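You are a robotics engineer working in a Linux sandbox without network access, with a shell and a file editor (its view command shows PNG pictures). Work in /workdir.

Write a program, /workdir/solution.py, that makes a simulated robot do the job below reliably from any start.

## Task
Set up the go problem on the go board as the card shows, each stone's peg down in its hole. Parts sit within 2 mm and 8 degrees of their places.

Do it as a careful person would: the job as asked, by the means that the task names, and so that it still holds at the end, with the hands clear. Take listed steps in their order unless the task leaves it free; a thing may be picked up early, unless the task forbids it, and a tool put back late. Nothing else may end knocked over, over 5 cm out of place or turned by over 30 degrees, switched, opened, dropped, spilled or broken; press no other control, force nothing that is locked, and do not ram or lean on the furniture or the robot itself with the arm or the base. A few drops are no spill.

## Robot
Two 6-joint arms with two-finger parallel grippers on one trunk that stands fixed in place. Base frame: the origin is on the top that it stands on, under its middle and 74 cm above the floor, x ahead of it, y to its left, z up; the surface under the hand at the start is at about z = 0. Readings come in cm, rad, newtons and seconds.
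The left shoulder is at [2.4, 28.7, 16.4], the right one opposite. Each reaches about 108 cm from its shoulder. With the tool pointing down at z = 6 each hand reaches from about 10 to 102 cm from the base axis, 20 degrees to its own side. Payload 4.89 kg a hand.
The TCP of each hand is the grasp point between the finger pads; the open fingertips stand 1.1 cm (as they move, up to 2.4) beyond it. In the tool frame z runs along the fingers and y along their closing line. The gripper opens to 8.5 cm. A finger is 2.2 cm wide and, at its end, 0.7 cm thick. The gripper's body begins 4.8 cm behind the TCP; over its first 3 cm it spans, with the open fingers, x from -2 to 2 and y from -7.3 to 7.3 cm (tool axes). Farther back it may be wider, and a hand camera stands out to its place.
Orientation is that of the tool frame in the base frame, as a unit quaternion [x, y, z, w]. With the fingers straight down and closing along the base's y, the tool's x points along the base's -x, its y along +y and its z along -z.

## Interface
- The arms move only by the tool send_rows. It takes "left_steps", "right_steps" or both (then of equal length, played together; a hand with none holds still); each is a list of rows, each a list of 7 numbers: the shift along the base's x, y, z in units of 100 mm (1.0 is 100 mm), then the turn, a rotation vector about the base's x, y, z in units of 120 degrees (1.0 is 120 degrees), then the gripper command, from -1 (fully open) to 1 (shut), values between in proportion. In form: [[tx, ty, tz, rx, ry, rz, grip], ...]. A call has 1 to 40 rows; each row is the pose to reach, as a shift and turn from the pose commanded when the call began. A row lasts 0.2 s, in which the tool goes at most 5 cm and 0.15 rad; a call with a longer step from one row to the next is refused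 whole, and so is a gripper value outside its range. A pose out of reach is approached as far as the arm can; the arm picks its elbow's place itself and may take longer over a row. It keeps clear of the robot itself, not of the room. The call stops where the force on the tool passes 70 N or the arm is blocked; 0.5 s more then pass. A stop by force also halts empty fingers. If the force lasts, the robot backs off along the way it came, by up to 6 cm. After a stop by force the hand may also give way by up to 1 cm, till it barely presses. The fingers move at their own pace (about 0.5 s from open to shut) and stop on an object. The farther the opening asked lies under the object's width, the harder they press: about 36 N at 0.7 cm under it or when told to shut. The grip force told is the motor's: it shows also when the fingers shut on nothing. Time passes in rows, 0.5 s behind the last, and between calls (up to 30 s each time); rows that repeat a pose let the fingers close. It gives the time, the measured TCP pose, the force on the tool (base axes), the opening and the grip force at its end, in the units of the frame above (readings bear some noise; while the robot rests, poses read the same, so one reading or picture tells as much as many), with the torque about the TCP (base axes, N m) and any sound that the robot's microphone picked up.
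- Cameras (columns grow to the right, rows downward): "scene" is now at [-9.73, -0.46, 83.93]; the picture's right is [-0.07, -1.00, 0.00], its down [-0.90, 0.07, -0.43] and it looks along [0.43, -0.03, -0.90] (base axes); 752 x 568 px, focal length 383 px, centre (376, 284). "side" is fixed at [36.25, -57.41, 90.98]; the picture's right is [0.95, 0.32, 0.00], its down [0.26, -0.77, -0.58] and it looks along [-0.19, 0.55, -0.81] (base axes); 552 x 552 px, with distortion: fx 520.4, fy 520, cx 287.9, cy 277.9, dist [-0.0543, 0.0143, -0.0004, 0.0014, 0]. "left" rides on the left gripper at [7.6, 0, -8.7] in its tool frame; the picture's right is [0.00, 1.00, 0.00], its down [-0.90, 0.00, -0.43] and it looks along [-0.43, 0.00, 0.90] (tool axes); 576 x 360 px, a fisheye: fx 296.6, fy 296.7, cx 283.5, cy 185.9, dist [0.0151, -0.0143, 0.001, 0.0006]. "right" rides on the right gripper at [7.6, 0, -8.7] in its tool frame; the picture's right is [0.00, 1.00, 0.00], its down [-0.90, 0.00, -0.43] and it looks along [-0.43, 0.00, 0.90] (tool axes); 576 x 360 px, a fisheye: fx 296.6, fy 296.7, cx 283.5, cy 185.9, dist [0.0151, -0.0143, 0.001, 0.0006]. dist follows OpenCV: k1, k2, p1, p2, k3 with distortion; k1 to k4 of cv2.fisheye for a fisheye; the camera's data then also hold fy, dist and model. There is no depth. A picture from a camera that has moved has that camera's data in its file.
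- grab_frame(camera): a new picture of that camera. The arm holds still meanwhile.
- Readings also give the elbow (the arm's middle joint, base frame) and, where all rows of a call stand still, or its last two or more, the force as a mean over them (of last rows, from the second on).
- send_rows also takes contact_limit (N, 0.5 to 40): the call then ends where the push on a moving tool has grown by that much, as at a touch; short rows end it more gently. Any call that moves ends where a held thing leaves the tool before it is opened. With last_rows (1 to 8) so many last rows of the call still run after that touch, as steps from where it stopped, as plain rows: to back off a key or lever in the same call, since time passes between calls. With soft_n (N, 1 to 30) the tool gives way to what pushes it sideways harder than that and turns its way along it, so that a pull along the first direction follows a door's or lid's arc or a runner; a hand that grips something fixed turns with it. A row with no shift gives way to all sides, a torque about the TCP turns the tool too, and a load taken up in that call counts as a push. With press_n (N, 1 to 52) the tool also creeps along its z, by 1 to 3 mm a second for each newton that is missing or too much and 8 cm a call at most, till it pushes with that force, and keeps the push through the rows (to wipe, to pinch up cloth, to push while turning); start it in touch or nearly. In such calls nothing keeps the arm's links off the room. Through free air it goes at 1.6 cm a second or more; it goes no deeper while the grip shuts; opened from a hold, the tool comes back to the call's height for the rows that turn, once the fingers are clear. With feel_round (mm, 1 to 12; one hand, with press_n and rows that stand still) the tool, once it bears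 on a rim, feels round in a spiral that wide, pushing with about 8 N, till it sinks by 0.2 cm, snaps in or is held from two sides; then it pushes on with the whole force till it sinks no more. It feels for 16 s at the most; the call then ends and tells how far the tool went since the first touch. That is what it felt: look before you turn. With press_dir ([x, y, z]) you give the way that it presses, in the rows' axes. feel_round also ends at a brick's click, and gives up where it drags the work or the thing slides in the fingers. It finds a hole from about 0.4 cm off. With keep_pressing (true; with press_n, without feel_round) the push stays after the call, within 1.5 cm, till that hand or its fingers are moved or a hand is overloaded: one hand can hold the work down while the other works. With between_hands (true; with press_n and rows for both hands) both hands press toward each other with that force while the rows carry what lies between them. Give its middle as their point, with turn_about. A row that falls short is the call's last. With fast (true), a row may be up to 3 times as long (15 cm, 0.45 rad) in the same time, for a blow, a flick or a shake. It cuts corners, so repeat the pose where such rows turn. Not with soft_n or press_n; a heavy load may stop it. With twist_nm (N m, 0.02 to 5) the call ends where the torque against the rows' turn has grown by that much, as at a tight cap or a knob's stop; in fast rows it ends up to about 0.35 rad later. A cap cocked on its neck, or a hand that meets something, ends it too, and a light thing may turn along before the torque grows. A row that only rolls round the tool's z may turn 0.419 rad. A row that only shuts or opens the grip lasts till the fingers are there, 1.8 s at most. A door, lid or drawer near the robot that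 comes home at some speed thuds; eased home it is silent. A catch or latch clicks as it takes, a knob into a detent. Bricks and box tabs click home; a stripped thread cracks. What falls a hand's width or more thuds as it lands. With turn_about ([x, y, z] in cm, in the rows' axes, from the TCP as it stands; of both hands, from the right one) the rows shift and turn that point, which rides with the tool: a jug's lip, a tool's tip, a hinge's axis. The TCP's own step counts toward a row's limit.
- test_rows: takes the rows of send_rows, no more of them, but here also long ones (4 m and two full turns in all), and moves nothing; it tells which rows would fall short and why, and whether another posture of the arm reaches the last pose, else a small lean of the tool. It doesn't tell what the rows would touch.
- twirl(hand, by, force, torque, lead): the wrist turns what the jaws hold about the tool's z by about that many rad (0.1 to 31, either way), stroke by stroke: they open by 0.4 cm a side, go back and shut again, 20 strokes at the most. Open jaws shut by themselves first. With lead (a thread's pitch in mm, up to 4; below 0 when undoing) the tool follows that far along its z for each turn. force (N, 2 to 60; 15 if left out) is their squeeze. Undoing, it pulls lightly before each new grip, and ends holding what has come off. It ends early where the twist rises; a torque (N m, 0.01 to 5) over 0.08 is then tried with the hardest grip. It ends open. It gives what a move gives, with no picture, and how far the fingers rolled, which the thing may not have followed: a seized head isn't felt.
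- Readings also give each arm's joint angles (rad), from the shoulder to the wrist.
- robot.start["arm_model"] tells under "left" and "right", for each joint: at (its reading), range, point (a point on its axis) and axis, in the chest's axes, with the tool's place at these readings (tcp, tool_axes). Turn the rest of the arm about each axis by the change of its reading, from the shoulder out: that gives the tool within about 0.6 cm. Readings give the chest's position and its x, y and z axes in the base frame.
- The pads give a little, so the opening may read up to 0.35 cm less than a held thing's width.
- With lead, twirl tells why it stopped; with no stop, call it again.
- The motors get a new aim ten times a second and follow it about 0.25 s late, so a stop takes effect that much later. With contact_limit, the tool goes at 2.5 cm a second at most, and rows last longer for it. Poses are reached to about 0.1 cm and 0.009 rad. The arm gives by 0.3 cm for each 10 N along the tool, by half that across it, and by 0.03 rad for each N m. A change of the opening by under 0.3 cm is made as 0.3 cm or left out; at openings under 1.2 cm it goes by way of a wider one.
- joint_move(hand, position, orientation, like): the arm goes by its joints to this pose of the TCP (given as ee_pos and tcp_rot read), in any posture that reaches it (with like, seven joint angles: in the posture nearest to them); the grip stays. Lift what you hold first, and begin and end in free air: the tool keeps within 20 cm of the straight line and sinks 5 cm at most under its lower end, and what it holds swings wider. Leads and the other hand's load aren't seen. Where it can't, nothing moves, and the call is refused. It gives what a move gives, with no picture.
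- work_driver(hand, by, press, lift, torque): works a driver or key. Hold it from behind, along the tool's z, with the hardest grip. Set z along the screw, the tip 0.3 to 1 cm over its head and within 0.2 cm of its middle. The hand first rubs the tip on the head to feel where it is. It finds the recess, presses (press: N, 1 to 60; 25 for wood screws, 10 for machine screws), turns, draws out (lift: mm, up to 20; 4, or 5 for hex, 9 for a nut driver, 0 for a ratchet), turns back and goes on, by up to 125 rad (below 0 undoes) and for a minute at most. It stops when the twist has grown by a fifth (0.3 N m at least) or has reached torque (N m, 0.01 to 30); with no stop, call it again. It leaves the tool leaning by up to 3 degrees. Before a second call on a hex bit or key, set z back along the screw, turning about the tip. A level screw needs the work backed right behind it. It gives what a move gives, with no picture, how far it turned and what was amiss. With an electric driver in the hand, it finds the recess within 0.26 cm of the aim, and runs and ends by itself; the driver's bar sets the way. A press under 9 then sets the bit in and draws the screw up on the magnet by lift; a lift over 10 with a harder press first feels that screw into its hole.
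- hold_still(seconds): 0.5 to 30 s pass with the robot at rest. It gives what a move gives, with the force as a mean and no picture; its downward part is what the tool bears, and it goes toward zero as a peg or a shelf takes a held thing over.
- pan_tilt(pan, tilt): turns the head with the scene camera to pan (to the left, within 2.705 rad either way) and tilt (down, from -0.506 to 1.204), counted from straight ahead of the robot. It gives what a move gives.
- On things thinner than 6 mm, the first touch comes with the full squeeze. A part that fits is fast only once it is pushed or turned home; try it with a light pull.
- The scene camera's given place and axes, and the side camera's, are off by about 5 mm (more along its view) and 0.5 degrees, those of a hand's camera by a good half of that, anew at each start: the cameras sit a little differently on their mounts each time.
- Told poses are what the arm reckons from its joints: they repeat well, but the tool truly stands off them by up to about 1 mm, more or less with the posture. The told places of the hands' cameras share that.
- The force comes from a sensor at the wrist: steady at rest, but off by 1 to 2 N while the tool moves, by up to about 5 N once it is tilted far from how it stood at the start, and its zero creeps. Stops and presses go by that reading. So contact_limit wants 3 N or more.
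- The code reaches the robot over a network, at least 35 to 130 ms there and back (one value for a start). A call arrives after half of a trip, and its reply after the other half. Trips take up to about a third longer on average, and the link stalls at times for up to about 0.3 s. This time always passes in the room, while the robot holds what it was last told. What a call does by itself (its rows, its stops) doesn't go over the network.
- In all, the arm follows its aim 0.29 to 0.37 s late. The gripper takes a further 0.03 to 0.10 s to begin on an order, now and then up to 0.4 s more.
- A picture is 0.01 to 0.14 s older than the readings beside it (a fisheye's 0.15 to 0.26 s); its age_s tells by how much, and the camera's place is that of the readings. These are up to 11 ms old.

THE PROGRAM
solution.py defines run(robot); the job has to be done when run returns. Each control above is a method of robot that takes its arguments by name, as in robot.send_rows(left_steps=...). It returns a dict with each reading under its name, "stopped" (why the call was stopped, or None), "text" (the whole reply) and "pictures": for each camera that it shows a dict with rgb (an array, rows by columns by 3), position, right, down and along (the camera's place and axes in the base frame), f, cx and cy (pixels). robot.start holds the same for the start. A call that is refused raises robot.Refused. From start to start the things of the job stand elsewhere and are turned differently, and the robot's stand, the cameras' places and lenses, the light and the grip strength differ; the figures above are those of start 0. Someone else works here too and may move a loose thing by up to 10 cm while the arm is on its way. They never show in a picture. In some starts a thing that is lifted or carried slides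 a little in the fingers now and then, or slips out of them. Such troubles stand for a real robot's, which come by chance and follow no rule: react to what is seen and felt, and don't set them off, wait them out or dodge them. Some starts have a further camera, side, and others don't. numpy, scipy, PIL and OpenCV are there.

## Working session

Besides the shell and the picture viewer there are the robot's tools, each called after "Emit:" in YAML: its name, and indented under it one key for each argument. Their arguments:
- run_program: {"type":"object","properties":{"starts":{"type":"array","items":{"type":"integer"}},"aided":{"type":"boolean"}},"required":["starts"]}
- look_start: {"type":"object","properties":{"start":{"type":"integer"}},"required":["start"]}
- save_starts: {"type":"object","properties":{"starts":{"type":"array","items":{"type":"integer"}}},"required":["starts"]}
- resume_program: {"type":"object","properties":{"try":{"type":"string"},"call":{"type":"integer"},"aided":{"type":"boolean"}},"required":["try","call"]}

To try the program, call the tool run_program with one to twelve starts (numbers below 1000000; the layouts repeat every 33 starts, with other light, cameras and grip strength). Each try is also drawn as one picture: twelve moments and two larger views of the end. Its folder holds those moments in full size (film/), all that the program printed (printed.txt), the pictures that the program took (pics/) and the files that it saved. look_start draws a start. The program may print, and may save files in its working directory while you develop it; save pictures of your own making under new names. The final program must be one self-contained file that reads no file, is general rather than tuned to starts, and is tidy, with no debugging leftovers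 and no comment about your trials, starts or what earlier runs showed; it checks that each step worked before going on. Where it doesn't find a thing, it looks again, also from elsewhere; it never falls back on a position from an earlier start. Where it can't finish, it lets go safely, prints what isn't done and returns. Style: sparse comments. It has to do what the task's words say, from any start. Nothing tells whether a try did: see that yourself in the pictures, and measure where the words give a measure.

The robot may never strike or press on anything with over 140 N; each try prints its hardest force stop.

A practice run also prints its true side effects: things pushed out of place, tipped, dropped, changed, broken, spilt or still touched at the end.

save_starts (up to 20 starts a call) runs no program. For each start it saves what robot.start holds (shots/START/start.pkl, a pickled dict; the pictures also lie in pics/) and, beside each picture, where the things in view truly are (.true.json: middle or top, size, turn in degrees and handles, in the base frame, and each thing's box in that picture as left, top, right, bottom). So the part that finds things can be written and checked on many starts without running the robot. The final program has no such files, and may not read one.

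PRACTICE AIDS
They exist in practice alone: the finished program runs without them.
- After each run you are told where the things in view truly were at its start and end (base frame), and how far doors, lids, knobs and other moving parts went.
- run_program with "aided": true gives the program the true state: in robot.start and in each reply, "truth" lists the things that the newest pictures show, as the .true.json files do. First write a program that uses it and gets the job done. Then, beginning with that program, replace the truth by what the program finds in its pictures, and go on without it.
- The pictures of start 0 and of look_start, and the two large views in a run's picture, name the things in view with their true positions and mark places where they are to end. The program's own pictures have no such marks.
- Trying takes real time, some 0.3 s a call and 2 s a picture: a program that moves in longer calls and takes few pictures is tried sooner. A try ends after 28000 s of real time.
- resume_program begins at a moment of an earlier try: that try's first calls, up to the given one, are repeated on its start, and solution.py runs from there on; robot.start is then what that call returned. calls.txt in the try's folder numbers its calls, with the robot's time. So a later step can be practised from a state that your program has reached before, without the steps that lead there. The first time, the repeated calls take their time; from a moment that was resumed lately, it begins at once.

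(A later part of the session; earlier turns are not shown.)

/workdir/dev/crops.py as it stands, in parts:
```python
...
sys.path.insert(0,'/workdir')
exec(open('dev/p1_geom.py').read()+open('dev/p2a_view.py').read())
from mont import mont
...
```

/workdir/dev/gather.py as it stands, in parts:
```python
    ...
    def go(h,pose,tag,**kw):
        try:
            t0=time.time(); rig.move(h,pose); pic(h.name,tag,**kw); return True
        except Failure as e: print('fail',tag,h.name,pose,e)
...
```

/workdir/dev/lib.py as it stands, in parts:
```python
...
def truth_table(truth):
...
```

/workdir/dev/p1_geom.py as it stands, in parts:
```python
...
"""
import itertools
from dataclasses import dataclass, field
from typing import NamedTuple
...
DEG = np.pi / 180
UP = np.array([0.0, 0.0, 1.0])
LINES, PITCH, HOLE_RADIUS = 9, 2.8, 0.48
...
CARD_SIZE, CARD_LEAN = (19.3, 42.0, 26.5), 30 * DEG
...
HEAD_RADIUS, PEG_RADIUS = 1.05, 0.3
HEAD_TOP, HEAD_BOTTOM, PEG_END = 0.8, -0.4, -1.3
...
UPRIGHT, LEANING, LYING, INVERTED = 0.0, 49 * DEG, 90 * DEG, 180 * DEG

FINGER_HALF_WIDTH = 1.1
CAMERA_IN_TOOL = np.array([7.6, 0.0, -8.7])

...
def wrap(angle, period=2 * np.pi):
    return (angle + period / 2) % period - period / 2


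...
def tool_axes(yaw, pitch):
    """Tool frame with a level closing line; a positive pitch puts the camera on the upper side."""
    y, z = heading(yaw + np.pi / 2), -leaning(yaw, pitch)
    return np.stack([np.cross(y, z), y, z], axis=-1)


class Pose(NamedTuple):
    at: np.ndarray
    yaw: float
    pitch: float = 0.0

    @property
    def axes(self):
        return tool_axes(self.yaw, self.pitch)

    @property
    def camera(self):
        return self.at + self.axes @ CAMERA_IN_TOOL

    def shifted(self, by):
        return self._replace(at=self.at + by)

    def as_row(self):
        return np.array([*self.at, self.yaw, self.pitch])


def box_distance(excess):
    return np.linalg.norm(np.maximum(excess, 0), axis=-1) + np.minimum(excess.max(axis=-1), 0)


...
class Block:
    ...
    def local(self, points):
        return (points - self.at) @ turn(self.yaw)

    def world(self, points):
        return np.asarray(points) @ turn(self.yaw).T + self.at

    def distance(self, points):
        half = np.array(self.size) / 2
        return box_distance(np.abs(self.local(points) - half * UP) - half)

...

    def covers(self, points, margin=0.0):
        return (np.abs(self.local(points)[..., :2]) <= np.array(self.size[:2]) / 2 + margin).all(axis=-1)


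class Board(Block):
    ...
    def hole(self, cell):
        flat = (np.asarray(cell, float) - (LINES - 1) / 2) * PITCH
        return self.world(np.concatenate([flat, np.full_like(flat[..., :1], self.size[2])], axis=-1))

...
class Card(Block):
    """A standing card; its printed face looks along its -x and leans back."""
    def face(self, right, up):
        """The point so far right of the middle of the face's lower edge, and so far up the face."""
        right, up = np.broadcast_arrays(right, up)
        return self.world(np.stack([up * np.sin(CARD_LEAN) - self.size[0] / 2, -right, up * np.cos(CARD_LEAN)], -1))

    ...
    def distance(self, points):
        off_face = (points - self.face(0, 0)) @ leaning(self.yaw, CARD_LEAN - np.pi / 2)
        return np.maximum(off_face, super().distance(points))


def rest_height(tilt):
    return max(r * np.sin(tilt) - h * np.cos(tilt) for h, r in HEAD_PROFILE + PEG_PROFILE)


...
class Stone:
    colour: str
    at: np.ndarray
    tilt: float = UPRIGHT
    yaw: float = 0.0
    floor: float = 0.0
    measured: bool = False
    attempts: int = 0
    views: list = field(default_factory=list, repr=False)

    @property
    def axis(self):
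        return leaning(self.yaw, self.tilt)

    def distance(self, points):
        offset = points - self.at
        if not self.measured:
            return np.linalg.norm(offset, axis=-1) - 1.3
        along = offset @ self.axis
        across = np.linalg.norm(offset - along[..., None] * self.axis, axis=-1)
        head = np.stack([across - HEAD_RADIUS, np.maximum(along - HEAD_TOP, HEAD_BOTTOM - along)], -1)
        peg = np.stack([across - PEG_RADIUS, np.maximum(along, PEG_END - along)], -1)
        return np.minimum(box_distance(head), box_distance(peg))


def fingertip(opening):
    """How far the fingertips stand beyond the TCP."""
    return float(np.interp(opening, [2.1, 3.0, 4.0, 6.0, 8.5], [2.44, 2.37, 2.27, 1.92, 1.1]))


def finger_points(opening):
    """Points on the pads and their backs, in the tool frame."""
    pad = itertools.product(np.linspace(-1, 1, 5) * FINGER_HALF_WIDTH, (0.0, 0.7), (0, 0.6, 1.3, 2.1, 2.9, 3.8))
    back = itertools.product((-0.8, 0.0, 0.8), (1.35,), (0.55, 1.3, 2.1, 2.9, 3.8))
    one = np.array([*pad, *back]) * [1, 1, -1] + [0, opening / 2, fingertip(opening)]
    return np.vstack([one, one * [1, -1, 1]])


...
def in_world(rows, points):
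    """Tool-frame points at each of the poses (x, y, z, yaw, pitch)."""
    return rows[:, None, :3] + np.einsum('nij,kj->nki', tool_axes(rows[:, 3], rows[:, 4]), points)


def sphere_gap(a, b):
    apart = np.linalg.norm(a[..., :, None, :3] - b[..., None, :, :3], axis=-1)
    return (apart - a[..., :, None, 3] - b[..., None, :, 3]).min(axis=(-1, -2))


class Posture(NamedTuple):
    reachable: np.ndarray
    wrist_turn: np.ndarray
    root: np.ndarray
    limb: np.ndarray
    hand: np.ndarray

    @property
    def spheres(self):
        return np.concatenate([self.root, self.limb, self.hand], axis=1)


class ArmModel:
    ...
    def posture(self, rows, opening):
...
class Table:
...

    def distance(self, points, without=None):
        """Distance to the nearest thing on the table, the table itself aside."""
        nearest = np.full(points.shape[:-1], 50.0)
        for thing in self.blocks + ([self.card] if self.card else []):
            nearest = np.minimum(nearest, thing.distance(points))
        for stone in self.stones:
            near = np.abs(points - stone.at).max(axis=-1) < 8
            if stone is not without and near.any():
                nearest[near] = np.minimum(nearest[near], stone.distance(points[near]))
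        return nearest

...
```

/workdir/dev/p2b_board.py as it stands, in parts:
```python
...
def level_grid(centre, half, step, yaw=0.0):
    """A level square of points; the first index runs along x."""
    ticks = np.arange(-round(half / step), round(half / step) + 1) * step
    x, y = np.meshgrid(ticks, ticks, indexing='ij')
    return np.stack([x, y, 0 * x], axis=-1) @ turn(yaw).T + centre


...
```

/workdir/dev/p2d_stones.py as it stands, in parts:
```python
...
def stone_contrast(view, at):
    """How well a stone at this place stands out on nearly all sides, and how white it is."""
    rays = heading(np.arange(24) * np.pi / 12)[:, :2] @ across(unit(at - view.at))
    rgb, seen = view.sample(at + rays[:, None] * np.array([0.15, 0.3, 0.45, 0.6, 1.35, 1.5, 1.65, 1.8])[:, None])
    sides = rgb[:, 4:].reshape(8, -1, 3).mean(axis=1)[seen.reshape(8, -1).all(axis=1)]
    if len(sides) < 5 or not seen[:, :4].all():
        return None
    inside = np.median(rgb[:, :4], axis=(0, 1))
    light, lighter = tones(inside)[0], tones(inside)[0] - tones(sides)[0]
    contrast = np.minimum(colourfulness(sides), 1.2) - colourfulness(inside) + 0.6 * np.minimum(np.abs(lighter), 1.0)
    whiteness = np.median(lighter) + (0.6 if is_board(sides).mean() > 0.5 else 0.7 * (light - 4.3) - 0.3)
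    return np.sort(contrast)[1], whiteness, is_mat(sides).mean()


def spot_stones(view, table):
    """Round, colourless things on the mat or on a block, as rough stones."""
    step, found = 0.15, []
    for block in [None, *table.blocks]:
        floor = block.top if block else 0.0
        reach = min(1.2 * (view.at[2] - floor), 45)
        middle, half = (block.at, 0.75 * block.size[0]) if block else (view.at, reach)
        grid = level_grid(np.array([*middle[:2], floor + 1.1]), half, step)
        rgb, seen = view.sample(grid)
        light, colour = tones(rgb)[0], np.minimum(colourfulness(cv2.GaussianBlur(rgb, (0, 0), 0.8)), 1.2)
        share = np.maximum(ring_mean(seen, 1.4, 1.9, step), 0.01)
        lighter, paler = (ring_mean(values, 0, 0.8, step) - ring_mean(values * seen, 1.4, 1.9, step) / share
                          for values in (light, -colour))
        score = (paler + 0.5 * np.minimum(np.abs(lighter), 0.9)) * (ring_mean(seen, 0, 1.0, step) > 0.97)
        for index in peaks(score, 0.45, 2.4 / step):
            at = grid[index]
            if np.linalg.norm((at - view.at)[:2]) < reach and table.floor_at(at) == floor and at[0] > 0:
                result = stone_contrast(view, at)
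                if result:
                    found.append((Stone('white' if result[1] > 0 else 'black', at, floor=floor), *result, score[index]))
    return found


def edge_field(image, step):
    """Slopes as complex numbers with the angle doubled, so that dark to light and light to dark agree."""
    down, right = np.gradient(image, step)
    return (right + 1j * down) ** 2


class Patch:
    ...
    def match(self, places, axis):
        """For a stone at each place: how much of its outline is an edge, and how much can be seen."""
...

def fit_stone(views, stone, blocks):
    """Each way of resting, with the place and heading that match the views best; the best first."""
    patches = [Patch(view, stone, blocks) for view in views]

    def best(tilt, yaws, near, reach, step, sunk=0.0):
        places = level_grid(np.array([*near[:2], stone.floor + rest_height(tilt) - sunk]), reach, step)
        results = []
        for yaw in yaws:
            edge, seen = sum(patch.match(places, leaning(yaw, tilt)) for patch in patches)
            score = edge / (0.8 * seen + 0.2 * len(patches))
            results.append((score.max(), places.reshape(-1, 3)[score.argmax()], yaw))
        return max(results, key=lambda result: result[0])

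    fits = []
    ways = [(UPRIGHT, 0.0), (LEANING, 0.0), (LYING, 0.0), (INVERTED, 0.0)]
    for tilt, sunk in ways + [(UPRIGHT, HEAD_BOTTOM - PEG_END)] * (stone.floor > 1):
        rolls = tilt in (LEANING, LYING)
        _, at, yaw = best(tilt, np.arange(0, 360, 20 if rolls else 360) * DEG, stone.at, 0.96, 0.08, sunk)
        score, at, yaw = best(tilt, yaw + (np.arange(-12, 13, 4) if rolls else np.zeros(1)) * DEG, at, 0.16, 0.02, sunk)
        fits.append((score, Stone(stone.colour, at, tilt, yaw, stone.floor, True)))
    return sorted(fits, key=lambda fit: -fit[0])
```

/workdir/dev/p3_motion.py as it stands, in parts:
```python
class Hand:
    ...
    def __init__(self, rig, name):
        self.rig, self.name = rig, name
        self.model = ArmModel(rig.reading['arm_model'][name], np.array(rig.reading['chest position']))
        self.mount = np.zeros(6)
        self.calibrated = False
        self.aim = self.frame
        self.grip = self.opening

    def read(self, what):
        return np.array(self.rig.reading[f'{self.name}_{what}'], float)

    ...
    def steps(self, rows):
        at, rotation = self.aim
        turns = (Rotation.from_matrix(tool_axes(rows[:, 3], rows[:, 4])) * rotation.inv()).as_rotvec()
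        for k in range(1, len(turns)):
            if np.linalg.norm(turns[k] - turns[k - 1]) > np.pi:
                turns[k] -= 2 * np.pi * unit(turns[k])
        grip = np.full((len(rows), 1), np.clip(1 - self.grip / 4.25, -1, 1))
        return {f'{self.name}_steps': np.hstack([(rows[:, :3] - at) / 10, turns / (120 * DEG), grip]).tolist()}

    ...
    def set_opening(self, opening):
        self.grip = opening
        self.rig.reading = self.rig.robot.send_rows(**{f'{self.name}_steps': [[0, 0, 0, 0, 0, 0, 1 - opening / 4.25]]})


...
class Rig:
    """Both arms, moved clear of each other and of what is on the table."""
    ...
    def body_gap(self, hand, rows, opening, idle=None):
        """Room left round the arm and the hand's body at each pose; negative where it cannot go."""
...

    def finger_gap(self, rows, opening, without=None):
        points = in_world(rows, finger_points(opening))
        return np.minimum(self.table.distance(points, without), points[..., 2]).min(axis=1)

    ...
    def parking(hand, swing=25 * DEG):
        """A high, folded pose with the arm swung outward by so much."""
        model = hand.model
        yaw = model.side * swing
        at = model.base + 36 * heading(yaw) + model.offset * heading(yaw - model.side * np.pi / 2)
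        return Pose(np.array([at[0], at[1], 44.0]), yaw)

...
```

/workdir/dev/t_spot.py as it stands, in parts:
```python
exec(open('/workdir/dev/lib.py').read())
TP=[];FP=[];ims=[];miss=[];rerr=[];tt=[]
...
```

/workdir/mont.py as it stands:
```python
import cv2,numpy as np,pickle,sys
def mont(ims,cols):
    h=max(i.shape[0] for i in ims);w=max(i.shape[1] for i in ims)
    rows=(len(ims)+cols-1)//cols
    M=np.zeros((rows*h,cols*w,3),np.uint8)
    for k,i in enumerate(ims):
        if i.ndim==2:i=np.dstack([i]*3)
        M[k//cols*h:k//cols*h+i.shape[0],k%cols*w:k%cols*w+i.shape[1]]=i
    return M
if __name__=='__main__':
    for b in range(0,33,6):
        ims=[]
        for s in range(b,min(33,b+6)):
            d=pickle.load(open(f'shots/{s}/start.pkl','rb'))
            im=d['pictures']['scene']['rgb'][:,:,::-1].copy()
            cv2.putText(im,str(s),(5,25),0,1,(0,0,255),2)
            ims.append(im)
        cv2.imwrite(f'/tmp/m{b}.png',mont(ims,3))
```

View /tmp/a.png

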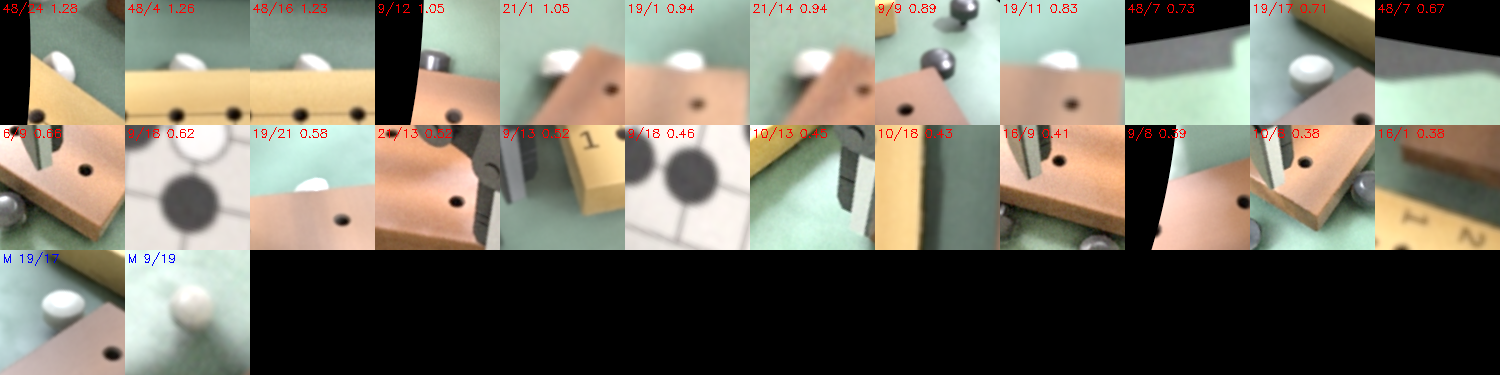

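```bash
cd /workdir && python3 - <<'E'
s=open('dev/p2d_stones.py').read()
a=s.index("                result = stone_contrast(view, at)"); b=s.index('def edge_field')
s=s[:a]+'''                contrast, whiteness, mat = stone_contrast(view, at)
                if contrast > 0.55 and (mat < 0.2 if block else mat > 0.2):
                    found.append(Stone('white' if whiteness > 0 else 'black', at, floor=floor))
    return found


'''+s[b:]
s=s.replace('''    """How well a stone at this place stands out on nearly all sides, and how white it is."""''','''    """How well a stone here stands out on nearly all sides, how white it is and how much mat is round it."""''')
s=s.replace("        return None\n    inside = np.median","        return np.nan, np.nan, np.nan\n    inside = np.median")
a=s.index('def fit_stone')
s=s[:a]+'''def fit_place(patches, stone, reach=0.96):
    """The score and the place of the best match for a stone that rests like this one."""
    at = stone.at
    for half, step in ((reach, 0.08), (0.08, 0.02)):
        places = level_grid(at, half, step)
        edge, seen = sum(patch.match(places, stone.axis) for patch in patches)
        score = edge / (0.8 * seen + 0.2 * len(patches))
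        at = places.reshape(-1, 3)[score.argmax()]
    return score.max(), replace(stone, at=at)


def fit_stone(patches, stone):
    """The best match for each way of resting, as (score, stone), the best first."""
    def best(guess, turns, reach):
        return max((fit_place(patches, replace(guess, yaw=guess.yaw + by * DEG), reach) for by in turns), key=lambda fit: fit[0])

    heights = [(tilt, rest_height(tilt)) for tilt in (UPRIGHT, LEANING, LYING, INVERTED)]
    fits = []
    for tilt, height in heights + [(UPRIGHT, -HEAD_BOTTOM)] * (stone.floor > 1):
        guess = replace(stone, at=np.array([*stone.at[:2], stone.floor + height]), tilt=tilt, yaw=0.0, measured=True)
        if guess.rolls:
            fits.append(best(best(guess, range(0, 360, 20), 0.96)[1], range(-12, 13, 4), 0.16))
        else:
            fits.append(fit_place(patches, guess))
    return sorted(fits, key=lambda fit: -fit[0])
'''
open('dev/p2d_stones.py','w').write(s)

s=open('dev/p1_geom.py').read()
s=s.replace("from dataclasses import dataclass, field","from dataclasses import dataclass, replace")
s=s.replace('''    attempts: int = 0
    views: list = field(default_factory=list, repr=False)
''','''    cell: tuple = None
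    sightings: int = 1
    failures: int = 0

    @property
    def rolls(self):
        return self.tilt in (LEANING, LYING)
''')
a=s.index('    def distance(self, points, without=None):')
s=s[:a]+'''    def distance(self, points, without=()):
        """Distance to the nearest thing on the table, the table itself aside."""
        nearest = np.full(points.shape[:-1], 50.0)
        for thing in [*self.blocks, self.card]:
            if thing and thing not in without:
                nearest = np.minimum(nearest, thing.distance(points))
        for stone in self.stones:
            near = np.abs(points - stone.at).max(axis=-1) < 12
            if stone not in without and near.any():
                nearest[near] = np.minimum(nearest[near], stone.distance(points[near]))
        return nearest

    def block_at(self, point):
        return next((block for block in self.blocks if block.covers(point)), None)

    def floor_at(self, point):
        block = self.block_at(point)
        return block.top if block else 0.0

    def seat(self, cell):
        return self.board.hole(cell) - HEAD_BOTTOM * UP

    def set_board(self, board):
        self.board = board
        for stone in self.stones:
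            if stone.cell:
                stone.at = self.seat(stone.cell)

    def in_shelter(self, point, eyes):
        """Whether a block stands between a low point and each of the eyes."""
        rays = eyes - point
        sight = point + rays[..., None, :] / rays[..., None, 2:] * np.arange(0.3, 3.0, 0.3)[:, None]
        return np.any([block.distance(sight) < 0 for block in self.blocks], axis=(0, -1))
'''
s=s.replace('''    def covers(self, points, margin=0.0):''','''    def covers(self, points, margin=0.0):''')
s=s.replace('''    @property
    def corners(self):
        return self.world(np.array(list(itertools.product((-0.5, 0.5), (-0.5, 0.5), (0, 1)))) * self.size)

''','')
a=s.index("    @property\n    def corners(self):\n        return self.face("); b=s.index("    def distance(self, points):\n        off_face")
s=s[:a]+'''    @property
    def face_points(self):
        ticks = np.linspace(0, 1, 9)
        return self.face((ticks - 0.5) * self.size[1], ticks[:, None] * self.size[2] / np.cos(CARD_LEAN)).reshape(-1, 3)

'''+s[b:]
open('dev/p1_geom.py','w').write(s)

s=open('dev/p3_motion.py').read()
s=s.replace('''    def finger_gap(self, rows, opening, without=None):
        points = in_world(rows, finger_points(opening))
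        return np.minimum(self.table.distance(points, without), points[..., 2]).min(axis=1)''','''    def finger_gap(self, rows, opening):
        points = in_world(rows, finger_points(opening))
        return np.minimum(self.table.distance(points), points[..., 2]).min(axis=1)''')
s=s.replace('''        self.grip = self.opening
''','''        self.asked_opening = self.opening
        self.grip = None
''')
s=s.replace("1 - self.grip / 4.25","1 - self.asked_opening / 4.25").replace("        self.grip = opening\n","        self.asked_opening = opening\n")
open('dev/p3_motion.py','w').write(s)
E
cat > dev/p4_plan.py <<'E'

class Grip(NamedTuple):
    """Where a held stone is in the tool frame, and how far it leans beyond the hand's pitch."""
    offset: np.ndarray
    lean: float

    @property
    def hold(self):
        """The share of the head's rim that lies between the pads."""
        rim = self.offset - np.linspace(-0.32, 0.32, 9)[:, None] * [np.sin(self.lean), 0, np.cos(self.lean)]
        return np.mean((np.abs(rim[:, 0]) < FINGER_HALF_WIDTH - 0.12) & (rim[:, 2] < fingertip(WIDTH) - 0.04))

    def droop(self, pitch):
        """How far the fingertips reach below the stone's middle."""
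        return -((finger_points(WIDTH) - self.offset) @ tool_axes(0.0, pitch)[2]).min()

    def pose(self, at, yaw, pitch):
        return Pose(at - tool_axes(yaw, pitch) @ self.offset, yaw, pitch)

    def rows(self, at, yaws, pitch):
        return np.array([self.pose(at, yaw, pitch).as_row() for yaw in yaws])


class Contact(NamedTuple):
    """A way to take or to leave a stone; on leaving it, the hand stops by short before the stone rests."""
    cost: float
    stone: Stone
    yaw: float
    pitch: float
    opening: float
    short: float = 0.0


class Plan(NamedTuple):
    cost: float
    hand: Hand
    swing: float
    grip: Grip
    take: Contact
    leave: Contact


def cornered(cell, taken):
    """Whether stones stand next to the cell both in its row and in its column."""
    return all(any((cell[0] + k * dx, cell[1] + k * dy) in taken for k in (-1, 1)) for dx, dy in ((1, 0), (0, 1)))


def best_cells(open_cells, taken):
    """The cells to fill next so that the fewest are cornered when their turn comes."""
    def stuck(first):
        rest = set(open_cells) - {first}
        while free := {cell for cell in rest if not cornered(cell, rest | taken | {first})}:
            rest -= free
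        return len(rest) + cornered(first, taken)

    counts = {cell: stuck(cell) for cell in open_cells}
    return [cell for cell, count in counts.items() if count == min(counts.values())]


class Planner:
    """Chooses hand, grip and poses to move a stone into a hole, or a step nearer to standing upright."""
    YAWS = np.arange(0, 360, 7.5) * DEG
    PITCH_RANGE = (-46 * DEG, 63 * DEG)

    def __init__(self, rig):
        self.rig, self.table = rig, rig.table

    def contact(self, hand, idle, grip, stone, yaws, pitch, penalties=0.0, short=0.0, width=WIDTH):
        """The best of the yaws for coming straight down on the stone's place."""
        rows = grip.rows(stone.at + short * UP, yaws, pitch)
        lift = np.array([0, 0, 1, 0, 0])
        body = np.minimum(*(self.rig.body_gap(hand, rows + up * lift, width + 1, idle) for up in (0, HOVER)))
        usable = body > 0.15
        if not usable.any():
            return None
        rows, body, penalties = rows[usable], body[usable], (penalties + 0 * yaws)[usable]
        wrist = hand.model.posture(np.vstack([rows, hand.pose.as_row()]), width).wrist_turn
        costs = penalties + 0.06 * np.abs(wrist[:-1] - wrist[-1]) + 0.2 * np.maximum(1.5 - body, 0)
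        ignored = (stone, self.table.block_at(stone.at) if stone.floor else None)
        options = []
        for play, penalty in ((1.1, 0.0), (0.6, 0.5)):
            points = in_world(rows, np.vstack([finger_points(width + play), finger_points(width)]))
            room = np.min([self.table.distance(points + up * UP, ignored).min(axis=1) for up in (0, 0.7, 1.5)], axis=0)
            total = np.where(room > 0.12, costs + penalty + 4 * np.maximum(0.6 - room, 0) + 0.2 * np.maximum(1.5 - room, 0), np.inf)
            options.append(Contact(total.min(), stone, rows[total.argmin(), 3], pitch, width + play, short))
        best = min(options, key=lambda option: option.cost)
        return best if np.isfinite(best.cost) else None

    def grips(self, stone):
        """(cost, grip, pitch, yaws, the yaws' own costs) for each way to close on the stone's rim."""
        if stone.rolls:
            slants = np.array([0, -10, 10, -20, 20, -32, 32]) * DEG
            sides = [(sign * stone.tilt, stone.yaw + flip + slants, 6 * slants ** 2) for sign, flip in ((1, 0), (-1, np.pi))]
        else:
            sides = [(stone.tilt, self.YAWS + self.table.board.yaw, 0.0)]
        for (lean, yaws, penalties), pitch, x, depth in itertools.product(
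                sides, np.arange(-42, 57, 7) * DEG, (0, -0.3, 0.3, -0.55, 0.55, -0.75, 0.75), (0.25, 0.08, 0.45)):
            grip = Grip(np.array([x, 0, fingertip(WIDTH) - depth]), wrap(lean - pitch))
            if grip.hold > 0.5 and grip.droop(pitch) < stone.at[2] - stone.floor - 0.1:
                yield 0.6 * abs(pitch) + 0.9 * abs(x) + 2 * (1 - grip.hold), grip, pitch, yaws, penalties

    def spare_cells(self, stone, problem):
        """Holes with room all round, the most central first."""
        cells = [cell for cell in itertools.product(range(LINES), repeat=2) if cell != stone.cell
                 and all(np.abs(np.subtract(cell, other)).max() > 1 for other in problem)
                 and self.table.distance(self.table.seat(cell)[None], (stone, self.table.board))[0] > 4]
        return sorted(cells, key=lambda cell: np.linalg.norm(self.table.board.hole(cell)[:2] - (32, 0)))[:2]

    def free_spots(self, hand, stone):
        """Open places on the mat, within easy reach."""
        grid = level_grid(np.array([32, 28 * hand.model.side, 0]), 24, 2).reshape(-1, 3)
        reach = np.linalg.norm((grid - hand.model.base)[:, :2], axis=1)
        score = (np.minimum(self.table.distance(grid, (stone,)), 9) + 0.3 * np.minimum(self.table.card.distance(grid), 22)
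                 - 0.6 * np.maximum(36 - reach, 0) - 0.04 * np.linalg.norm(grid - stone.at, axis=1))
        score[(grid[:, 0] > 50) | (grid[:, 0] < 16)] = -99
        first = grid[score.argmax()]
        return [first, grid[np.where(np.linalg.norm(grid - first, axis=1) > 10, score, -99).argmax()]]

    def into_hole(self, hand, idle, grip, stone, cell):
        pitch = -grip.lean
        short = max(0.0, grip.droop(pitch) + HEAD_BOTTOM + 0.1)
        if short > 0.35 or abs(pitch) > 45 * DEG:
            return None
        seated = Stone(stone.colour, self.table.seat(cell), floor=self.table.board.top, measured=True, cell=cell)
        if self.table.distance(seated.at[None], (stone, self.table.board))[0] < HEAD_RADIUS + 0.2:
            return None
        return self.contact(hand, idle, grip, seated, self.YAWS + self.table.board.yaw, pitch,
                            0.6 * abs(pitch) + 2 * short, short)

    def onto_mat(self, hand, idle, grip, stone, spot, lean):
        pitch, tilt = wrap(lean - grip.lean), abs(lean)
        short = max(0.0, grip.droop(pitch) - rest_height(tilt) + 0.1)
        if short > 0.25 or not self.PITCH_RANGE[0] < pitch < self.PITCH_RANGE[1]:
            return None
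        left = Stone(stone.colour, spot + rest_height(tilt) * UP, tilt)
        regrasp = grip.rows(left.at, self.YAWS + np.pi * (lean < 0), 42 * DEG)
        awkward = 2.0 * (self.rig.body_gap(hand, regrasp, WIDTH + 1, idle) < 0.5)
        return self.contact(hand, idle, grip, left, self.YAWS, pitch, awkward + 0.6 * abs(pitch) + 2 * short, short)

    def destinations(self, hand, stone, cells, spares):
        """(cost, planning method, its arguments) for each place to leave the stone, the most useful first."""
        found = [(0.0, self.into_hole, (cell,)) for cell in cells] + [(1.6, self.into_hole, (cell,)) for cell in spares]
        for spot in self.free_spots(hand, stone):
            for cost, tilt in ((3.0, LEANING), (4.5, LYING), (6.0, INVERTED)):
                useless = tilt >= stone.tilt
                if not useless or np.linalg.norm(spot - stone.at) > 5:
                    found += [(cost + 2.5 * useless, self.onto_mat, (spot, sign * tilt)) for sign in (1, -1)]
        return sorted(found, key=lambda destination: destination[0])

    def leave(self, hand, idle, grip, stone, destinations, limit=np.inf):
        best = None
        for cost, method, arguments in destinations:
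            if cost + 0.3 >= limit:
                break
            contact = method(hand, idle, grip, stone, *arguments)
            if contact and contact.cost + cost < limit:
                limit = contact.cost + cost
                best = contact._replace(cost=limit)
        return best

    def plan(self, stone, cells, spares, hands):
        grips = sorted(self.grips(stone), key=lambda option: option[0])
        least = {UPRIGHT: 0.0, LEANING: 0.0, LYING: 3.0, INVERTED: 4.5}[stone.tilt]
        best, limit = None, np.inf
        for rank, hand in enumerate(hands):
            destinations = self.destinations(hand, stone, cells, spares)
            for swing in SWINGS:
                idle, extra = self.rig.parking(hand.other, swing), 0.9 * rank + 0.4 * (swing != SWINGS[0])
                for cost, grip, pitch, yaws, penalties in grips:
                    if extra + cost + least + 0.3 >= limit:
                        break
                    take = self.contact(hand, idle, grip, stone, yaws, pitch, penalties + extra + cost)
                    leave = take and self.leave(hand, idle, grip, stone, destinations, limit - take.cost)
                    if leave:
                        limit = take.cost + leave.cost
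                        best = Plan(limit, hand, swing, grip, take, leave)
        return best
E
python3 - <<'E'
s=open('/workdir/dev/p1_geom.py').read()
s=s.replace("FINGER_HALF_WIDTH = 1.1\n","WIDTH = 2 * HEAD_RADIUS\nHOVER = 5.5\nSWINGS = (25 * DEG, 70 * DEG, -15 * DEG)\nFINGER_HALF_WIDTH = 1.1\n")
open('/workdir/dev/p1_geom.py','w').write(s)
s=open('/workdir/dev/lib.py').read()
s=s.replace("p[123]*","p[1-5]*")
s+='''
def start_table(s):
    d=pickle.load(open(f'/workdir/shots/{s}/start.pkl','rb')); tr={}
    for f in glob.glob(f'/workdir/shots/{s}/pics/*.true.json'):
        j=json.load(open(f)); j=j if isinstance(j,list) else j['things']
        for t in j: tr[t['name'],tuple(t['centre'])]=t
    return d,truth_table(tr.values())
PROBLEM={**dict.fromkeys([(1,5),(2,3),(3,3),(4,2),(6,1)],'white'),**dict.fromkeys([(1,1),(2,1),(4,1),(3,2),(1,3)],'black')}
'''
open('/workdir/dev/lib.py','w').write(s)
E
cat > dev/t_plan.py <<'E'
exec(open('/workdir/dev/lib.py').read())
for s in map(int,sys.argv[1:]):
    d,T=start_table(s)
    class R: start=d
    rig=Rig(R,T); P=Planner(rig); out=[]
    T.card=T.card or Card(np.array([60.,0,0]),0,CARD_SIZE)
    for st in T.stones:
        st.measured=True
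        st.tilt=min((UPRIGHT,LEANING,LYING,INVERTED),key=lambda t:abs(t-st.tilt))
        b=min(T.blocks,key=lambda b:b.distance(st.at)); g=[b.distance(st.at+e)-b.distance(st.at-e) for e in .01*np.eye(3)[:2]]
        st.yaw=np.arctan2(g[1],g[0]); st.at=st.at+.25*st.axis
        if st.at[2]>2: st.floor=2.4
    for st in T.stones:
        t0=time.time()
        hands=sorted(rig.hands,key=lambda h:np.linalg.norm(h.model.base-st.at))
        cells=[c for c in best_cells(list(PROBLEM),set()) if PROBLEM[c]==st.colour][:2]
        p=P.plan(st,cells,P.spare_cells(st,PROBLEM),hands); dt=time.time()-t0
        if not p: out.append('NONE %s t%d %.1fs'%(st.at[:2],st.tilt/DEG,dt))
        elif p.cost>2 or dt>2: out.append('%s t%d c%.1f %s sw%d p%d x%.2f h%.1f o%.1f>%s/%d s%.2f %.1fs'%(st.at[:2].round(),round(st.tilt/DEG),p.cost,'near' if p.hand is hands[0] else 'far',round(p.swing/DEG),round(p.take.pitch/DEG),p.grip.offset[0],p.grip.hold,p.take.opening,p.leave.stone.cell or round(p.leave.stone.tilt/DEG),round(p.leave.pitch/DEG),p.leave.short,dt))
    print(s,len(T.stones),len(T.racks),' | '.join(out),flush=True)
E
(OMP_NUM_THREADS=1 timeout 560 python3 dev/t_plan.py $(seq 0 16) > /tmp/o1 2>&1 &  OMP_NUM_THREADS=1 timeout 560 python3 dev/t_plan.py $(seq 17 32) > /tmp/o2 2>&1; wait); cat /tmp/o1 /tmp/o2
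```

```text
0 10 2 [25. 39.] t0 c1.5 near sw25 p14 x-0.55 h1.0 o3.2>(1, 1)/14 s0.27 18.6s | [17. 26.] t0 c1.2 near sw25 p14 x0.00 h0.8 o3.2>(1, 1)/14 s0.21 11.5s | [25. 25.] t0 c0.9 near sw25 p0 x-0.30 h0.8 o3.2>(1, 1)/0 s0.00 7.9s | [ 24. -37.] t0 c1.3 near sw25 p14 x0.00 h0.8 o3.2>(1, 5)/14 s0.21 13.8s | [ 20. -37.] t0 c1.8 far sw-15 p0 x0.00 h1.0 o3.2>(2, 3)/0 s0.15 28.5s | [ 15. -23.] t0 c0.8 near sw25 p7 x0.00 h0.8 o3.2>(1, 5)/7 s0.08 3.7s
1 10 1 [17. 32.] t0 c1.6 near sw25 p21 x0.00 h0.8 o3.2>(1, 1)/21 s0.33 19.9s | [ 19. -26.] t0 c1.8 near sw25 p-14 x0.75 h1.0 o3.2>(2, 3)/-14 s0.22 28.8s | [ 14. -32.] t0 c1.8 near sw25 p28 x-0.75 h1.0 o3.2>(1, 5)/28 s0.26 27.6s
2 10 1 [16. 34.] t0 c1.9 near sw25 p35 x-0.75 h0.9 o3.2>(1, 1)/35 s0.11 28.5s | [ 19. -31.] t0 c1.6 near sw25 p21 x0.00 h0.8 o3.2>(2, 3)/21 s0.33 23.8s | [ 17. -25.] t0 c1.2 near sw25 p14 x0.00 h0.8 o3.2>(2, 3)/14 s0.21 10.1s
3 10 1 [15. 32.] t0 c1.9 near sw25 p28 x-0.75 h1.0 o3.2>(2, 1)/28 s0.26 31.9s | [23. 33.] t0 c1.2 near sw25 p14 x0.00 h0.8 o3.2>(2, 1)/14 s0.21 12.8s | [ 17. -27.] t0 c1.2 near sw25 p14 x0.00 h0.8 o3.2>(1, 5)/14 s0.21 10.1s | [ 26. -40.] t0 c1.2 near sw25 p14 x0.00 h0.8 o3.2>(1, 5)/14 s0.21 9.6s
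4 10 1 [18. 38.] t0 c2.0 near sw25 p35 x-0.75 h0.9 o3.2>(1, 1)/35 s0.11 34.5s | [21. 43.] t0 c1.8 near sw25 p21 x0.00 h0.8 o3.2>(1, 1)/21 s0.33 30.5s | [16. 26.] t0 c1.2 near sw25 p14 x0.00 h0.8 o3.2>(1, 1)/14 s0.21 11.1s | [ 16. -30.] t0 c1.6 near sw25 p21 x-0.55 h1.0 o3.2>(2, 3)/21 s0.32 29.0s | [ 25. -34.] t0 c1.2 near sw25 p14 x0.00 h0.8 o3.2>(1, 5)/14 s0.21 11.9s | [ 14. -25.] t0 c1.2 near sw25 p14 x0.00 h0.8 o3.2>(1, 5)/14 s0.21 11.5s
5 10 2 [16. 20.] t0 c0.7 near sw25 p7 x0.00 h1.0 o3.2>(2, 1)/7 s0.28 2.2s | [29. 34.] t0 c0.7 near sw25 p7 x0.00 h1.0 o3.2>(2, 1)/7 s0.28 2.4s | [36. 11.] t0 c1.0 near sw25 p0 x0.55 h1.0 o3.2>(1, 1)/0 s0.15 9.8s | [ 14. -30.] t0 c1.7 near sw25 p-21 x0.00 h0.8 o3.2>(1, 5)/-21 s0.33 25.8s | [ 23. -44.] t0 c1.4 near sw25 p-14 x0.00 h0.6 o3.2>(1, 5)/-14 s0.04 18.3s
17 10 1 [22. 34.] t0 c1.2 near sw25 p14 x0.00 h0.8 o3.2>(1, 1)/14 s0.21 10.8s | [ 32. -39.] t0 c0.8 near sw25 p0 x0.30 h1.0 o3.2>(2, 3)/0 s0.15 3.2s | [ 18. -35.] t0 c1.7 near sw25 p-21 x0.00 h0.8 o3.2>(2, 3)/-21 s0.33 22.6s
18 10 0 [19. 31.] t0 c1.6 near sw25 p21 x0.00 h0.8 o3.2>(1, 1)/21 s0.33 22.1s | [ 16. -32.] t0 c1.8 near sw25 p28 x-0.75 h1.0 o3.2>(1, 5)/28 s0.26 26.8s
19 10 2 [18. 39.] t0 c2.0 near sw25 p35 x-0.75 h0.9 o3.2>(1, 1)/35 s0.11 29.4s | [15. 32.] t0 c1.8 near sw25 p28 x-0.75 h1.0 o3.2>(1, 1)/28 s0.26 26.3s | [ 24. -30.] t49 c3.1 far sw-15 p14 x0.75 h0.9 o3.2>(1, 5)/-35 s0.11 29.6s | [ 17. -25.] t0 c1.2 near sw25 p14 x0.00 h0.8 o3.2>(2, 3)/14 s0.21 10.9s
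20 10 2 [16. 28.] t0 c1.4 near sw25 p-14 x0.00 h0.6 o3.2>(1, 1)/-14 s0.04 15.4s | [19. 21.] t0 c0.9 near sw25 p7 x0.00 h1.0 o3.2>(2, 1)/7 s0.28 4.2s | [ 18. -33.] t0 c1.8 near sw25 p-21 x0.75 h1.0 o3.2>(1, 5)/-21 s0.25 28.7s | [ 19. -43.] t0 c1.8 near sw25 p28 x-0.75 h1.0 o3.2>(2, 3)/28 s0.26 30.0s
21 10 1 [15. 26.] t180 c6.3 near sw25 p56 x-0.55 h1.0 o3.2>90/-34 s0.18 17.3s | [ 19. -32.] t0 c1.6 near sw25 p21 x0.00 h0.8 o3.2>(2, 3)/21 s0.33 22.5s | [ 36. -30.] t49 c1.8 near sw25 p14 x0.75 h0.9 o3.2>(2, 3)/-35 s0.11 16.6s | [ 14. -28.] t0 c1.6 near sw25 p21 x0.00 h0.8 o3.2>(2, 3)/21 s0.33 25.0s
22 10 1 [ 7. 16.] t90 c3.4 near sw25 p0 x0.00 h1.0 o3.2>49/41 s0.00 2.5s | [ 20. -23.] t0 c1.4 near sw25 p7 x-0.55 h1.0 o3.2>(1, 5)/7 s0.21 21.0s | [ 29. -44.] t0 c0.7 near sw25 p7 x0.00 h1.0 o3.2>(1, 5)/7 s0.28 2.0s | [ 16. -34.] t0 c1.8 near sw25 p28 x-0.75 h1.0 o3.2>(2, 3)/28 s0.26 31.1s
23 10 1 [25. 42.] t0 c1.2 near sw25 p14 x0.00 h0.8 o3.2>(1, 1)/14 s0.21 12.5s | [ 9. 20.] t0 c0.7 near sw25 p7 x0.00 h1.0 o3.2>(1, 1)/7 s0.28 2.3s | [ 18. -34.] t0 c1.6 near sw25 p21 x0.00 h0.8 o3.2>(2, 3)/21 s0.33 22.9s
```

```bash
cd /workdir && python3 - <<'E'
s=open('dev/p1_geom.py').read()
a=s.index('    def distance(self, points, without=()):'); b=s.index('    def block_at')
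s=s[:a]+'''    def distance(self, points, without=(), limit=10.0):
        """Distance, up to the limit, to the nearest thing on the table."""
        middle = points.reshape(-1, 3).mean(axis=0)
        reach = np.linalg.norm(points - middle, axis=-1).max() + limit
        nearest = np.full(points.shape[:-1], limit)
        for thing in [*self.blocks, self.card, *self.stones]:
            if thing and thing not in without and thing.distance(middle) < reach:
                nearest = np.minimum(nearest, thing.distance(points))
        return nearest

'''+s[b:]
a=s.index('def sphere_gap'); b=s.index('class Posture')
s=s[:a]+'''def sphere_gap(a, b):
    p, q = a[..., :, None, :], b[..., None, :, :]
    apart = np.sqrt(sum((p[..., k] - q[..., k]) ** 2 for k in range(3)))
    return (apart - p[..., 3] - q[..., 3]).min(axis=(-1, -2))


'''+s[b:]
s=s.replace('''    return np.linalg.norm(np.maximum(excess, 0), axis=-1) + np.minimum(excess.max(axis=-1), 0)''','''    return np.sqrt(sum(np.maximum(part, 0) ** 2 for part in excess)) + np.minimum(np.maximum.reduce(excess), 0)''')
s=s.replace('''def box_distance(excess):''','''def box_distance(*excess):''')
s=s.replace('''box_distance(np.abs(self.local(points) - half * UP) - half)''','''box_distance(*np.moveaxis(np.abs(self.local(points) - half * UP) - half, -1, 0))''')
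a=s.index("        across = np.linalg.norm(offset - along"); b=s.index('def fingertip')
s=s[:a]+'''        aside = np.linalg.norm(offset - along[..., None] * self.axis, axis=-1)
        return np.minimum(box_distance(aside - HEAD_RADIUS, np.maximum(along - HEAD_TOP, HEAD_BOTTOM - along)),
                          box_distance(aside - PEG_RADIUS, np.maximum(along, PEG_END - along)))


'''+s[b:]
s=s.replace("    return rows[:, None, :3] + np.einsum('nij,kj->nki', tool_axes(rows[:, 3], rows[:, 4]), points)","    return rows[:, None, :3] + points @ tool_axes(rows[:, 3], rows[:, 4]).transpose(0, 2, 1)")
s=s.replace("def finger_points(opening):","@functools.cache\ndef finger_points(opening):").replace("import itertools","import functools\nimport itertools")
open('dev/p1_geom.py','w').write(s)

s=open('dev/p4_plan.py').read()
s=s.replace('''        return np.array([self.pose(at, yaw, pitch).as_row() for yaw in yaws])''','''        pitches = np.full_like(yaws, pitch)
        return np.column_stack([at - tool_axes(yaws, pitches) @ self.offset, yaws, pitches])''')
a=s.index("    def __init__(self, rig):"); b=s.index("    def grips(self")
s=s[:a]+'''    def __init__(self, rig, hand, swing):
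        self.rig, self.table, self.hand = rig, rig.table, hand
        self.idle = rig.parking(hand.other, swing)
        self.wrist_turn = hand.model.posture(hand.pose.as_row()[None], WIDTH).wrist_turn[0]
        self.known = {}

    def arm_room(self, rows):
        hovering = rows + [0, 0, HOVER, 0, 0]
        return self.rig.body_gap(self.hand, np.vstack([rows, hovering]), WIDTH + 1, self.idle).reshape(2, -1).min(axis=0)

    def arm_costs(self, at, yaws, pitch):
        """How awkward each yaw is for the arm; infinite where it cannot go."""
        key = (at.tobytes(), yaws.tobytes(), round(pitch, 3))
        if key not in self.known:
            rows = Grip(np.array([0, 0, fingertip(WIDTH)]), 0.0).rows(at, yaws, pitch)
            room, turned = self.arm_room(rows), self.hand.model.posture(rows, WIDTH).wrist_turn - self.wrist_turn
            self.known[key] = np.where(room > 0, 0.06 * np.abs(turned) + 0.4 * np.maximum(1.5 - room, 0), np.inf)
        return self.known[key]

    def contact(self, grip, stone, yaws, pitch, costs, limit, short=0.0):
        """The best of the yaws for coming straight down on the stone's place, if it costs less than the limit."""
        costs = costs + self.arm_costs(stone.at, yaws, pitch)
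        if costs.min() >= limit:
            return None
        rows, costs = grip.rows(stone.at + short * UP, yaws[costs < limit], pitch), costs[costs < limit]
        ignored = (stone, self.table.block_at(stone.at) if stone.floor else None)
        best = None
        for opening, penalty in ((WIDTH + 1.1, 0.0), (WIDTH + 0.6, 0.5)):
            points = in_world(rows, np.vstack([finger_points(opening), finger_points(WIDTH)]))
            room = self.table.distance(np.hstack([points, points + 0.7 * UP, points + 1.5 * UP]), ignored, 1.5).min(axis=1)
            total = np.where(room > 0.12, costs + penalty + 4 * np.maximum(0.6 - room, 0) + 0.2 * (1.5 - room), np.inf)
            k = total.argmin()
            if total[k] < limit and self.arm_room(rows[k:k + 1])[0] > 0:
                limit, best = total[k], Contact(total[k], stone, rows[k, 3], pitch, opening, short)
            if limit < costs.min() + 0.5:
                break
        return best

    def into_hole(self, grip, stone, cost, limit, cell):
        pitch = -grip.lean
        short = grip.short(pitch, -HEAD_BOTTOM)
        seated = Stone(stone.colour, self.table.seat(cell), floor=self.table.board.top, measured=True, cell=cell)
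        if short > MOST_SHORT or self.table.distance(seated.at, (stone, self.table.board)) < HEAD_RADIUS + 0.2:
            return None
        yaws = self.YAWS + self.table.board.yaw
        return self.contact(grip, seated, yaws, pitch, cost + 0.6 * abs(pitch) + 2 * short, limit, short)

    def onto_mat(self, grip, stone, cost, limit, spot, lean):
        pitch, tilt = wrap(lean - grip.lean), abs(lean)
        short = grip.short(pitch, rest_height(tilt))
        if short > MOST_SHORT or not self.PITCH_RANGE[0] < pitch < self.PITCH_RANGE[1]:
            return None
        left = Stone(stone.colour, spot + rest_height(tilt) * UP, tilt)
        regrasp = np.minimum(self.arm_costs(left.at, self.YAWS + np.pi * (lean < 0), 42 * DEG), 2.0)
        return self.contact(grip, left, self.YAWS, pitch, cost + regrasp + 0.6 * abs(pitch) + 2 * short, limit, short)

    def free_spots(self, stone):
        """Two open places on the mat, within easy reach."""
        grid = level_grid(np.array([32, 28 * self.hand.model.side, 0]), 24, 2).reshape(-1, 3)
        grid = grid[(grid[:, 0] > 15) & (grid[:, 0] < 51)]
        reach = np.linalg.norm((grid - self.hand.model.base)[:, :2], axis=1)
        score = (self.table.distance(grid, (stone,), 9) + 0.3 * np.minimum(self.table.card.distance(grid), 22)
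                 - 0.6 * np.maximum(36 - reach, 0) - 0.04 * np.linalg.norm(grid - stone.at, axis=1))
        first = grid[score.argmax()]
        return [first, grid[np.where(np.linalg.norm(grid - first, axis=1) > 10, score, -np.inf).argmax()]]

    def destinations(self, stone, cells, spares):
        """(cost, planning method, its arguments) for each place to leave the stone, the most useful first."""
        found = [(0.0, self.into_hole, (cell,)) for cell in cells] + [(1.6, self.into_hole, (cell,)) for cell in spares]
        for spot in self.free_spots(stone):
            for cost, tilt in ((3.0, LEANING), (4.5, LYING), (6.0, INVERTED)):
                no_gain = tilt >= stone.tilt
                if not no_gain or np.linalg.norm(spot - stone.at) > 5:
                    found += [(cost + 2.5 * no_gain, self.onto_mat, (spot, sign * tilt)) for sign in (1, -1)]
        return sorted(found, key=lambda destination: destination[0])

    @staticmethod
    def leave(grip, stone, destinations, limit=np.inf):
        best = None
        for cost, method, arguments in destinations:
            contact = cost < limit and method(grip, stone, cost, limit, *arguments)
            if contact:
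                limit, best = contact.cost, contact
        return best

'''+s[b:]
a=s.index("    def spare_cells(")
s=s[:a]+'''    def plan(self, stone, cells, spares, extra, limit):
        destinations = self.destinations(stone, cells, spares)
        least = {UPRIGHT: 0.0, LEANING: 0.0, LYING: 3.0, INVERTED: 4.5}[stone.tilt] + 0.2
        best = None
        for cost, grip, pitch, yaws, penalties in sorted(self.grips(stone), key=lambda option: option[0]):
            if extra + cost + least >= limit:
                break
            take = self.contact(grip, stone, yaws, pitch, extra + cost + penalties, limit - least)
            leave = take and self.leave(grip, stone, destinations, limit - take.cost - 0.1)
            if leave:
                limit = take.cost + leave.cost
                best = Plan(limit, self.hand, self.idle, grip, take, leave)
        return best


def plan_move(rig, stone, cells, spares, hands):
    """The best plan with either hand, the other arm swung out of the way as needed."""
    best = None
    for (rank, hand), swing in itertools.product(enumerate(hands), SWINGS):
        extra = 0.9 * rank + 0.4 * (swing != SWINGS[0])
        best = Planner(rig, hand, swing).plan(stone, cells, spares, extra, best.cost if best else 30.0) or best
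    return best


def spare_cells(table, stone, problem):
    """Holes with room all round, those between the arms first."""
    cells = [cell for cell in itertools.product(range(LINES), repeat=2) if cell != stone.cell
             and all(np.abs(np.subtract(cell, other)).max() > 1 for other in problem)
             and table.distance(table.seat(cell), (stone, table.board)) > 4]
    return sorted(cells, key=lambda cell: np.linalg.norm(table.seat(cell)[:2] - (32, 0)))[:2]
'''
s=s.replace('''    def droop(self, pitch):
        """How far the fingertips reach below the stone's middle."""
        return -((finger_points(WIDTH) - self.offset) @ tool_axes(0.0, pitch)[2]).min()
''','''    def short(self, pitch, height):
        """How far above its resting height the stone is when the fingertips near the ground."""
        droop = -((finger_points(WIDTH) - self.offset) @ tool_axes(0.0, pitch)[2]).min()
        return max(0.0, droop + 0.1 - height)
''')
s=s.replace("grip.hold > 0.5 and grip.droop(pitch) < stone.at[2] - stone.floor - 0.1:","grip.hold > 0.5 and not grip.short(pitch, stone.at[2] - stone.floor):")
s=s.replace("    swing: float\n    grip","    idle: Pose\n    grip")
s=s.replace("Chooses hand, grip and poses to move","Chooses the grip and the poses for one hand to move")
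open('dev/p4_plan.py','w').write(s)
s=open('dev/p1_geom.py').read()
s=s.replace("HOVER = 5.5\n","HOVER, MOST_SHORT = 5.5, 0.35\n")
open('dev/p1_geom.py','w').write(s)
s=open('dev/t_plan.py').read()
s=s.replace("P=Planner(rig); ","").replace("P.plan(st,cells,P.spare_cells(st,PROBLEM),hands)","plan_move(rig,st,cells,spare_cells(T,st,PROBLEM),hands)").replace("round(p.swing/DEG)","round(abs(p.idle.yaw/DEG))").replace("p.cost>2 or dt>2","p.cost>2.05 or dt>8 or p.hand is hands[1]")
open('dev/t_plan.py','w').write(s)
E
time (OMP_NUM_THREADS=1 timeout 560 python3 dev/t_plan.py $(seq 0 16) > /tmp/o1 2>&1 &  OMP_NUM_THREADS=1 timeout 560 python3 dev/t_plan.py $(seq 17 32) > /tmp/o2 2>&1; wait); cat /tmp/o1 /tmp/o2
```

```text
0 10 2 
1 10 1 
2 10 1 
3 10 1 
4 10 1 [18. 38.] t0 c2.1 near sw25 p-28 x0.75 h1.0 o3.2>(2, 1)/-28 s0.26 3.4s
5 10 2 
6 10 2 
7 10 2 
8 10 0 
9 10 1 [31. 26.] t49 c3.2 near sw25 p0 x0.55 h1.0 o3.2>(2, 1)/-49 s0.28 5.0s
10 10 1 [26. 23.] t180 c6.9 near sw25 p-35 x0.00 h0.6 o3.2>90/55 s0.00 5.6s
11 10 0 
12 10 1 
13 10 2 [ 20. -51.] t0 c2.5 near sw25 p42 x-0.55 h0.9 o3.2>(2, 3)/42 s0.25 4.2s
14 10 2 [ 38. -33.] t90 c3.6 near sw25 p14 x0.00 h1.0 o3.2>49/-27 s0.00 0.7s | [ 27. -16.] t90 c3.6 near sw25 p7 x0.00 h1.0 o3.2>49/-34 s0.00 0.9s
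15 10 2 [26. 21.] t90 c3.6 near sw25 p0 x0.00 h1.0 o3.2>49/-41 s0.01 0.6s
16 10 1 [32. 29.] t90 c3.6 near sw25 p0 x0.00 h1.0 o3.2>49/-41 s0.01 0.9s
17 10 1 
18 10 0 
19 10 2 [ 24. -30.] t49 c3.1 far sw15 p14 x0.75 h0.9 o3.2>(1, 5)/-35 s0.11 3.2s
20 10 2 
21 10 1 [15. 26.] t180 c6.5 near sw25 p56 x-0.55 h1.0 o3.2>90/-34 s0.18 2.8s
22 10 1 [ 7. 16.] t90 c3.6 near sw25 p0 x0.00 h1.0 o3.2>49/-41 s0.01 0.9s
23 10 1 
24 10 1 [ 24. -35.] t0 c2.4 far sw15 p0 x0.00 h1.0 o2.7>(1, 5)/0 s0.15 6.1s
25 9 0 
26 10 1 [ 18. -32.] t0 c2.3 near sw25 p-21 x0.75 h0.8 o3.2>(1, 5)/-21 s0.06 2.2s
27 10 1 
28 10 1 [15. 33.] t49 c9.2 far sw15 p-21 x0.75 h0.9 o3.2>49/-21 s0.00 2.1s | [17. 36.] t0 c2.4 near sw25 p49 x-0.55 h1.0 o3.2>(2, 1)/49 s0.28 3.1s
29 10 0 [ 18. -33.] t0 c1.9 far sw15 p0 x0.00 h1.0 o3.2>(2, 3)/0 s0.15 3.4s
30 10 1 [ 15. -34.] t49 c6.5 near sw25 p-35 x0.00 h1.0 o3.2>49/-35 s0.00 2.9s
31 10 2 [24. 41.] t0 c1.8 far sw15 p0 x0.00 h1.0 o3.2>(2, 1)/0 s0.15 3.9s | [28. 22.] t90 c4.0 near sw25 p0 x0.00 h1.0 o3.2>49/-41 s0.01 1.0s
32 10 1 [33. 31.] t180 c6.6 near sw25 p-35 x0.00 h0.6 o3.2>90/55 s0.00 6.2s
real	2m58.038s
user	5m30.933s
sys	0m20.931s
```

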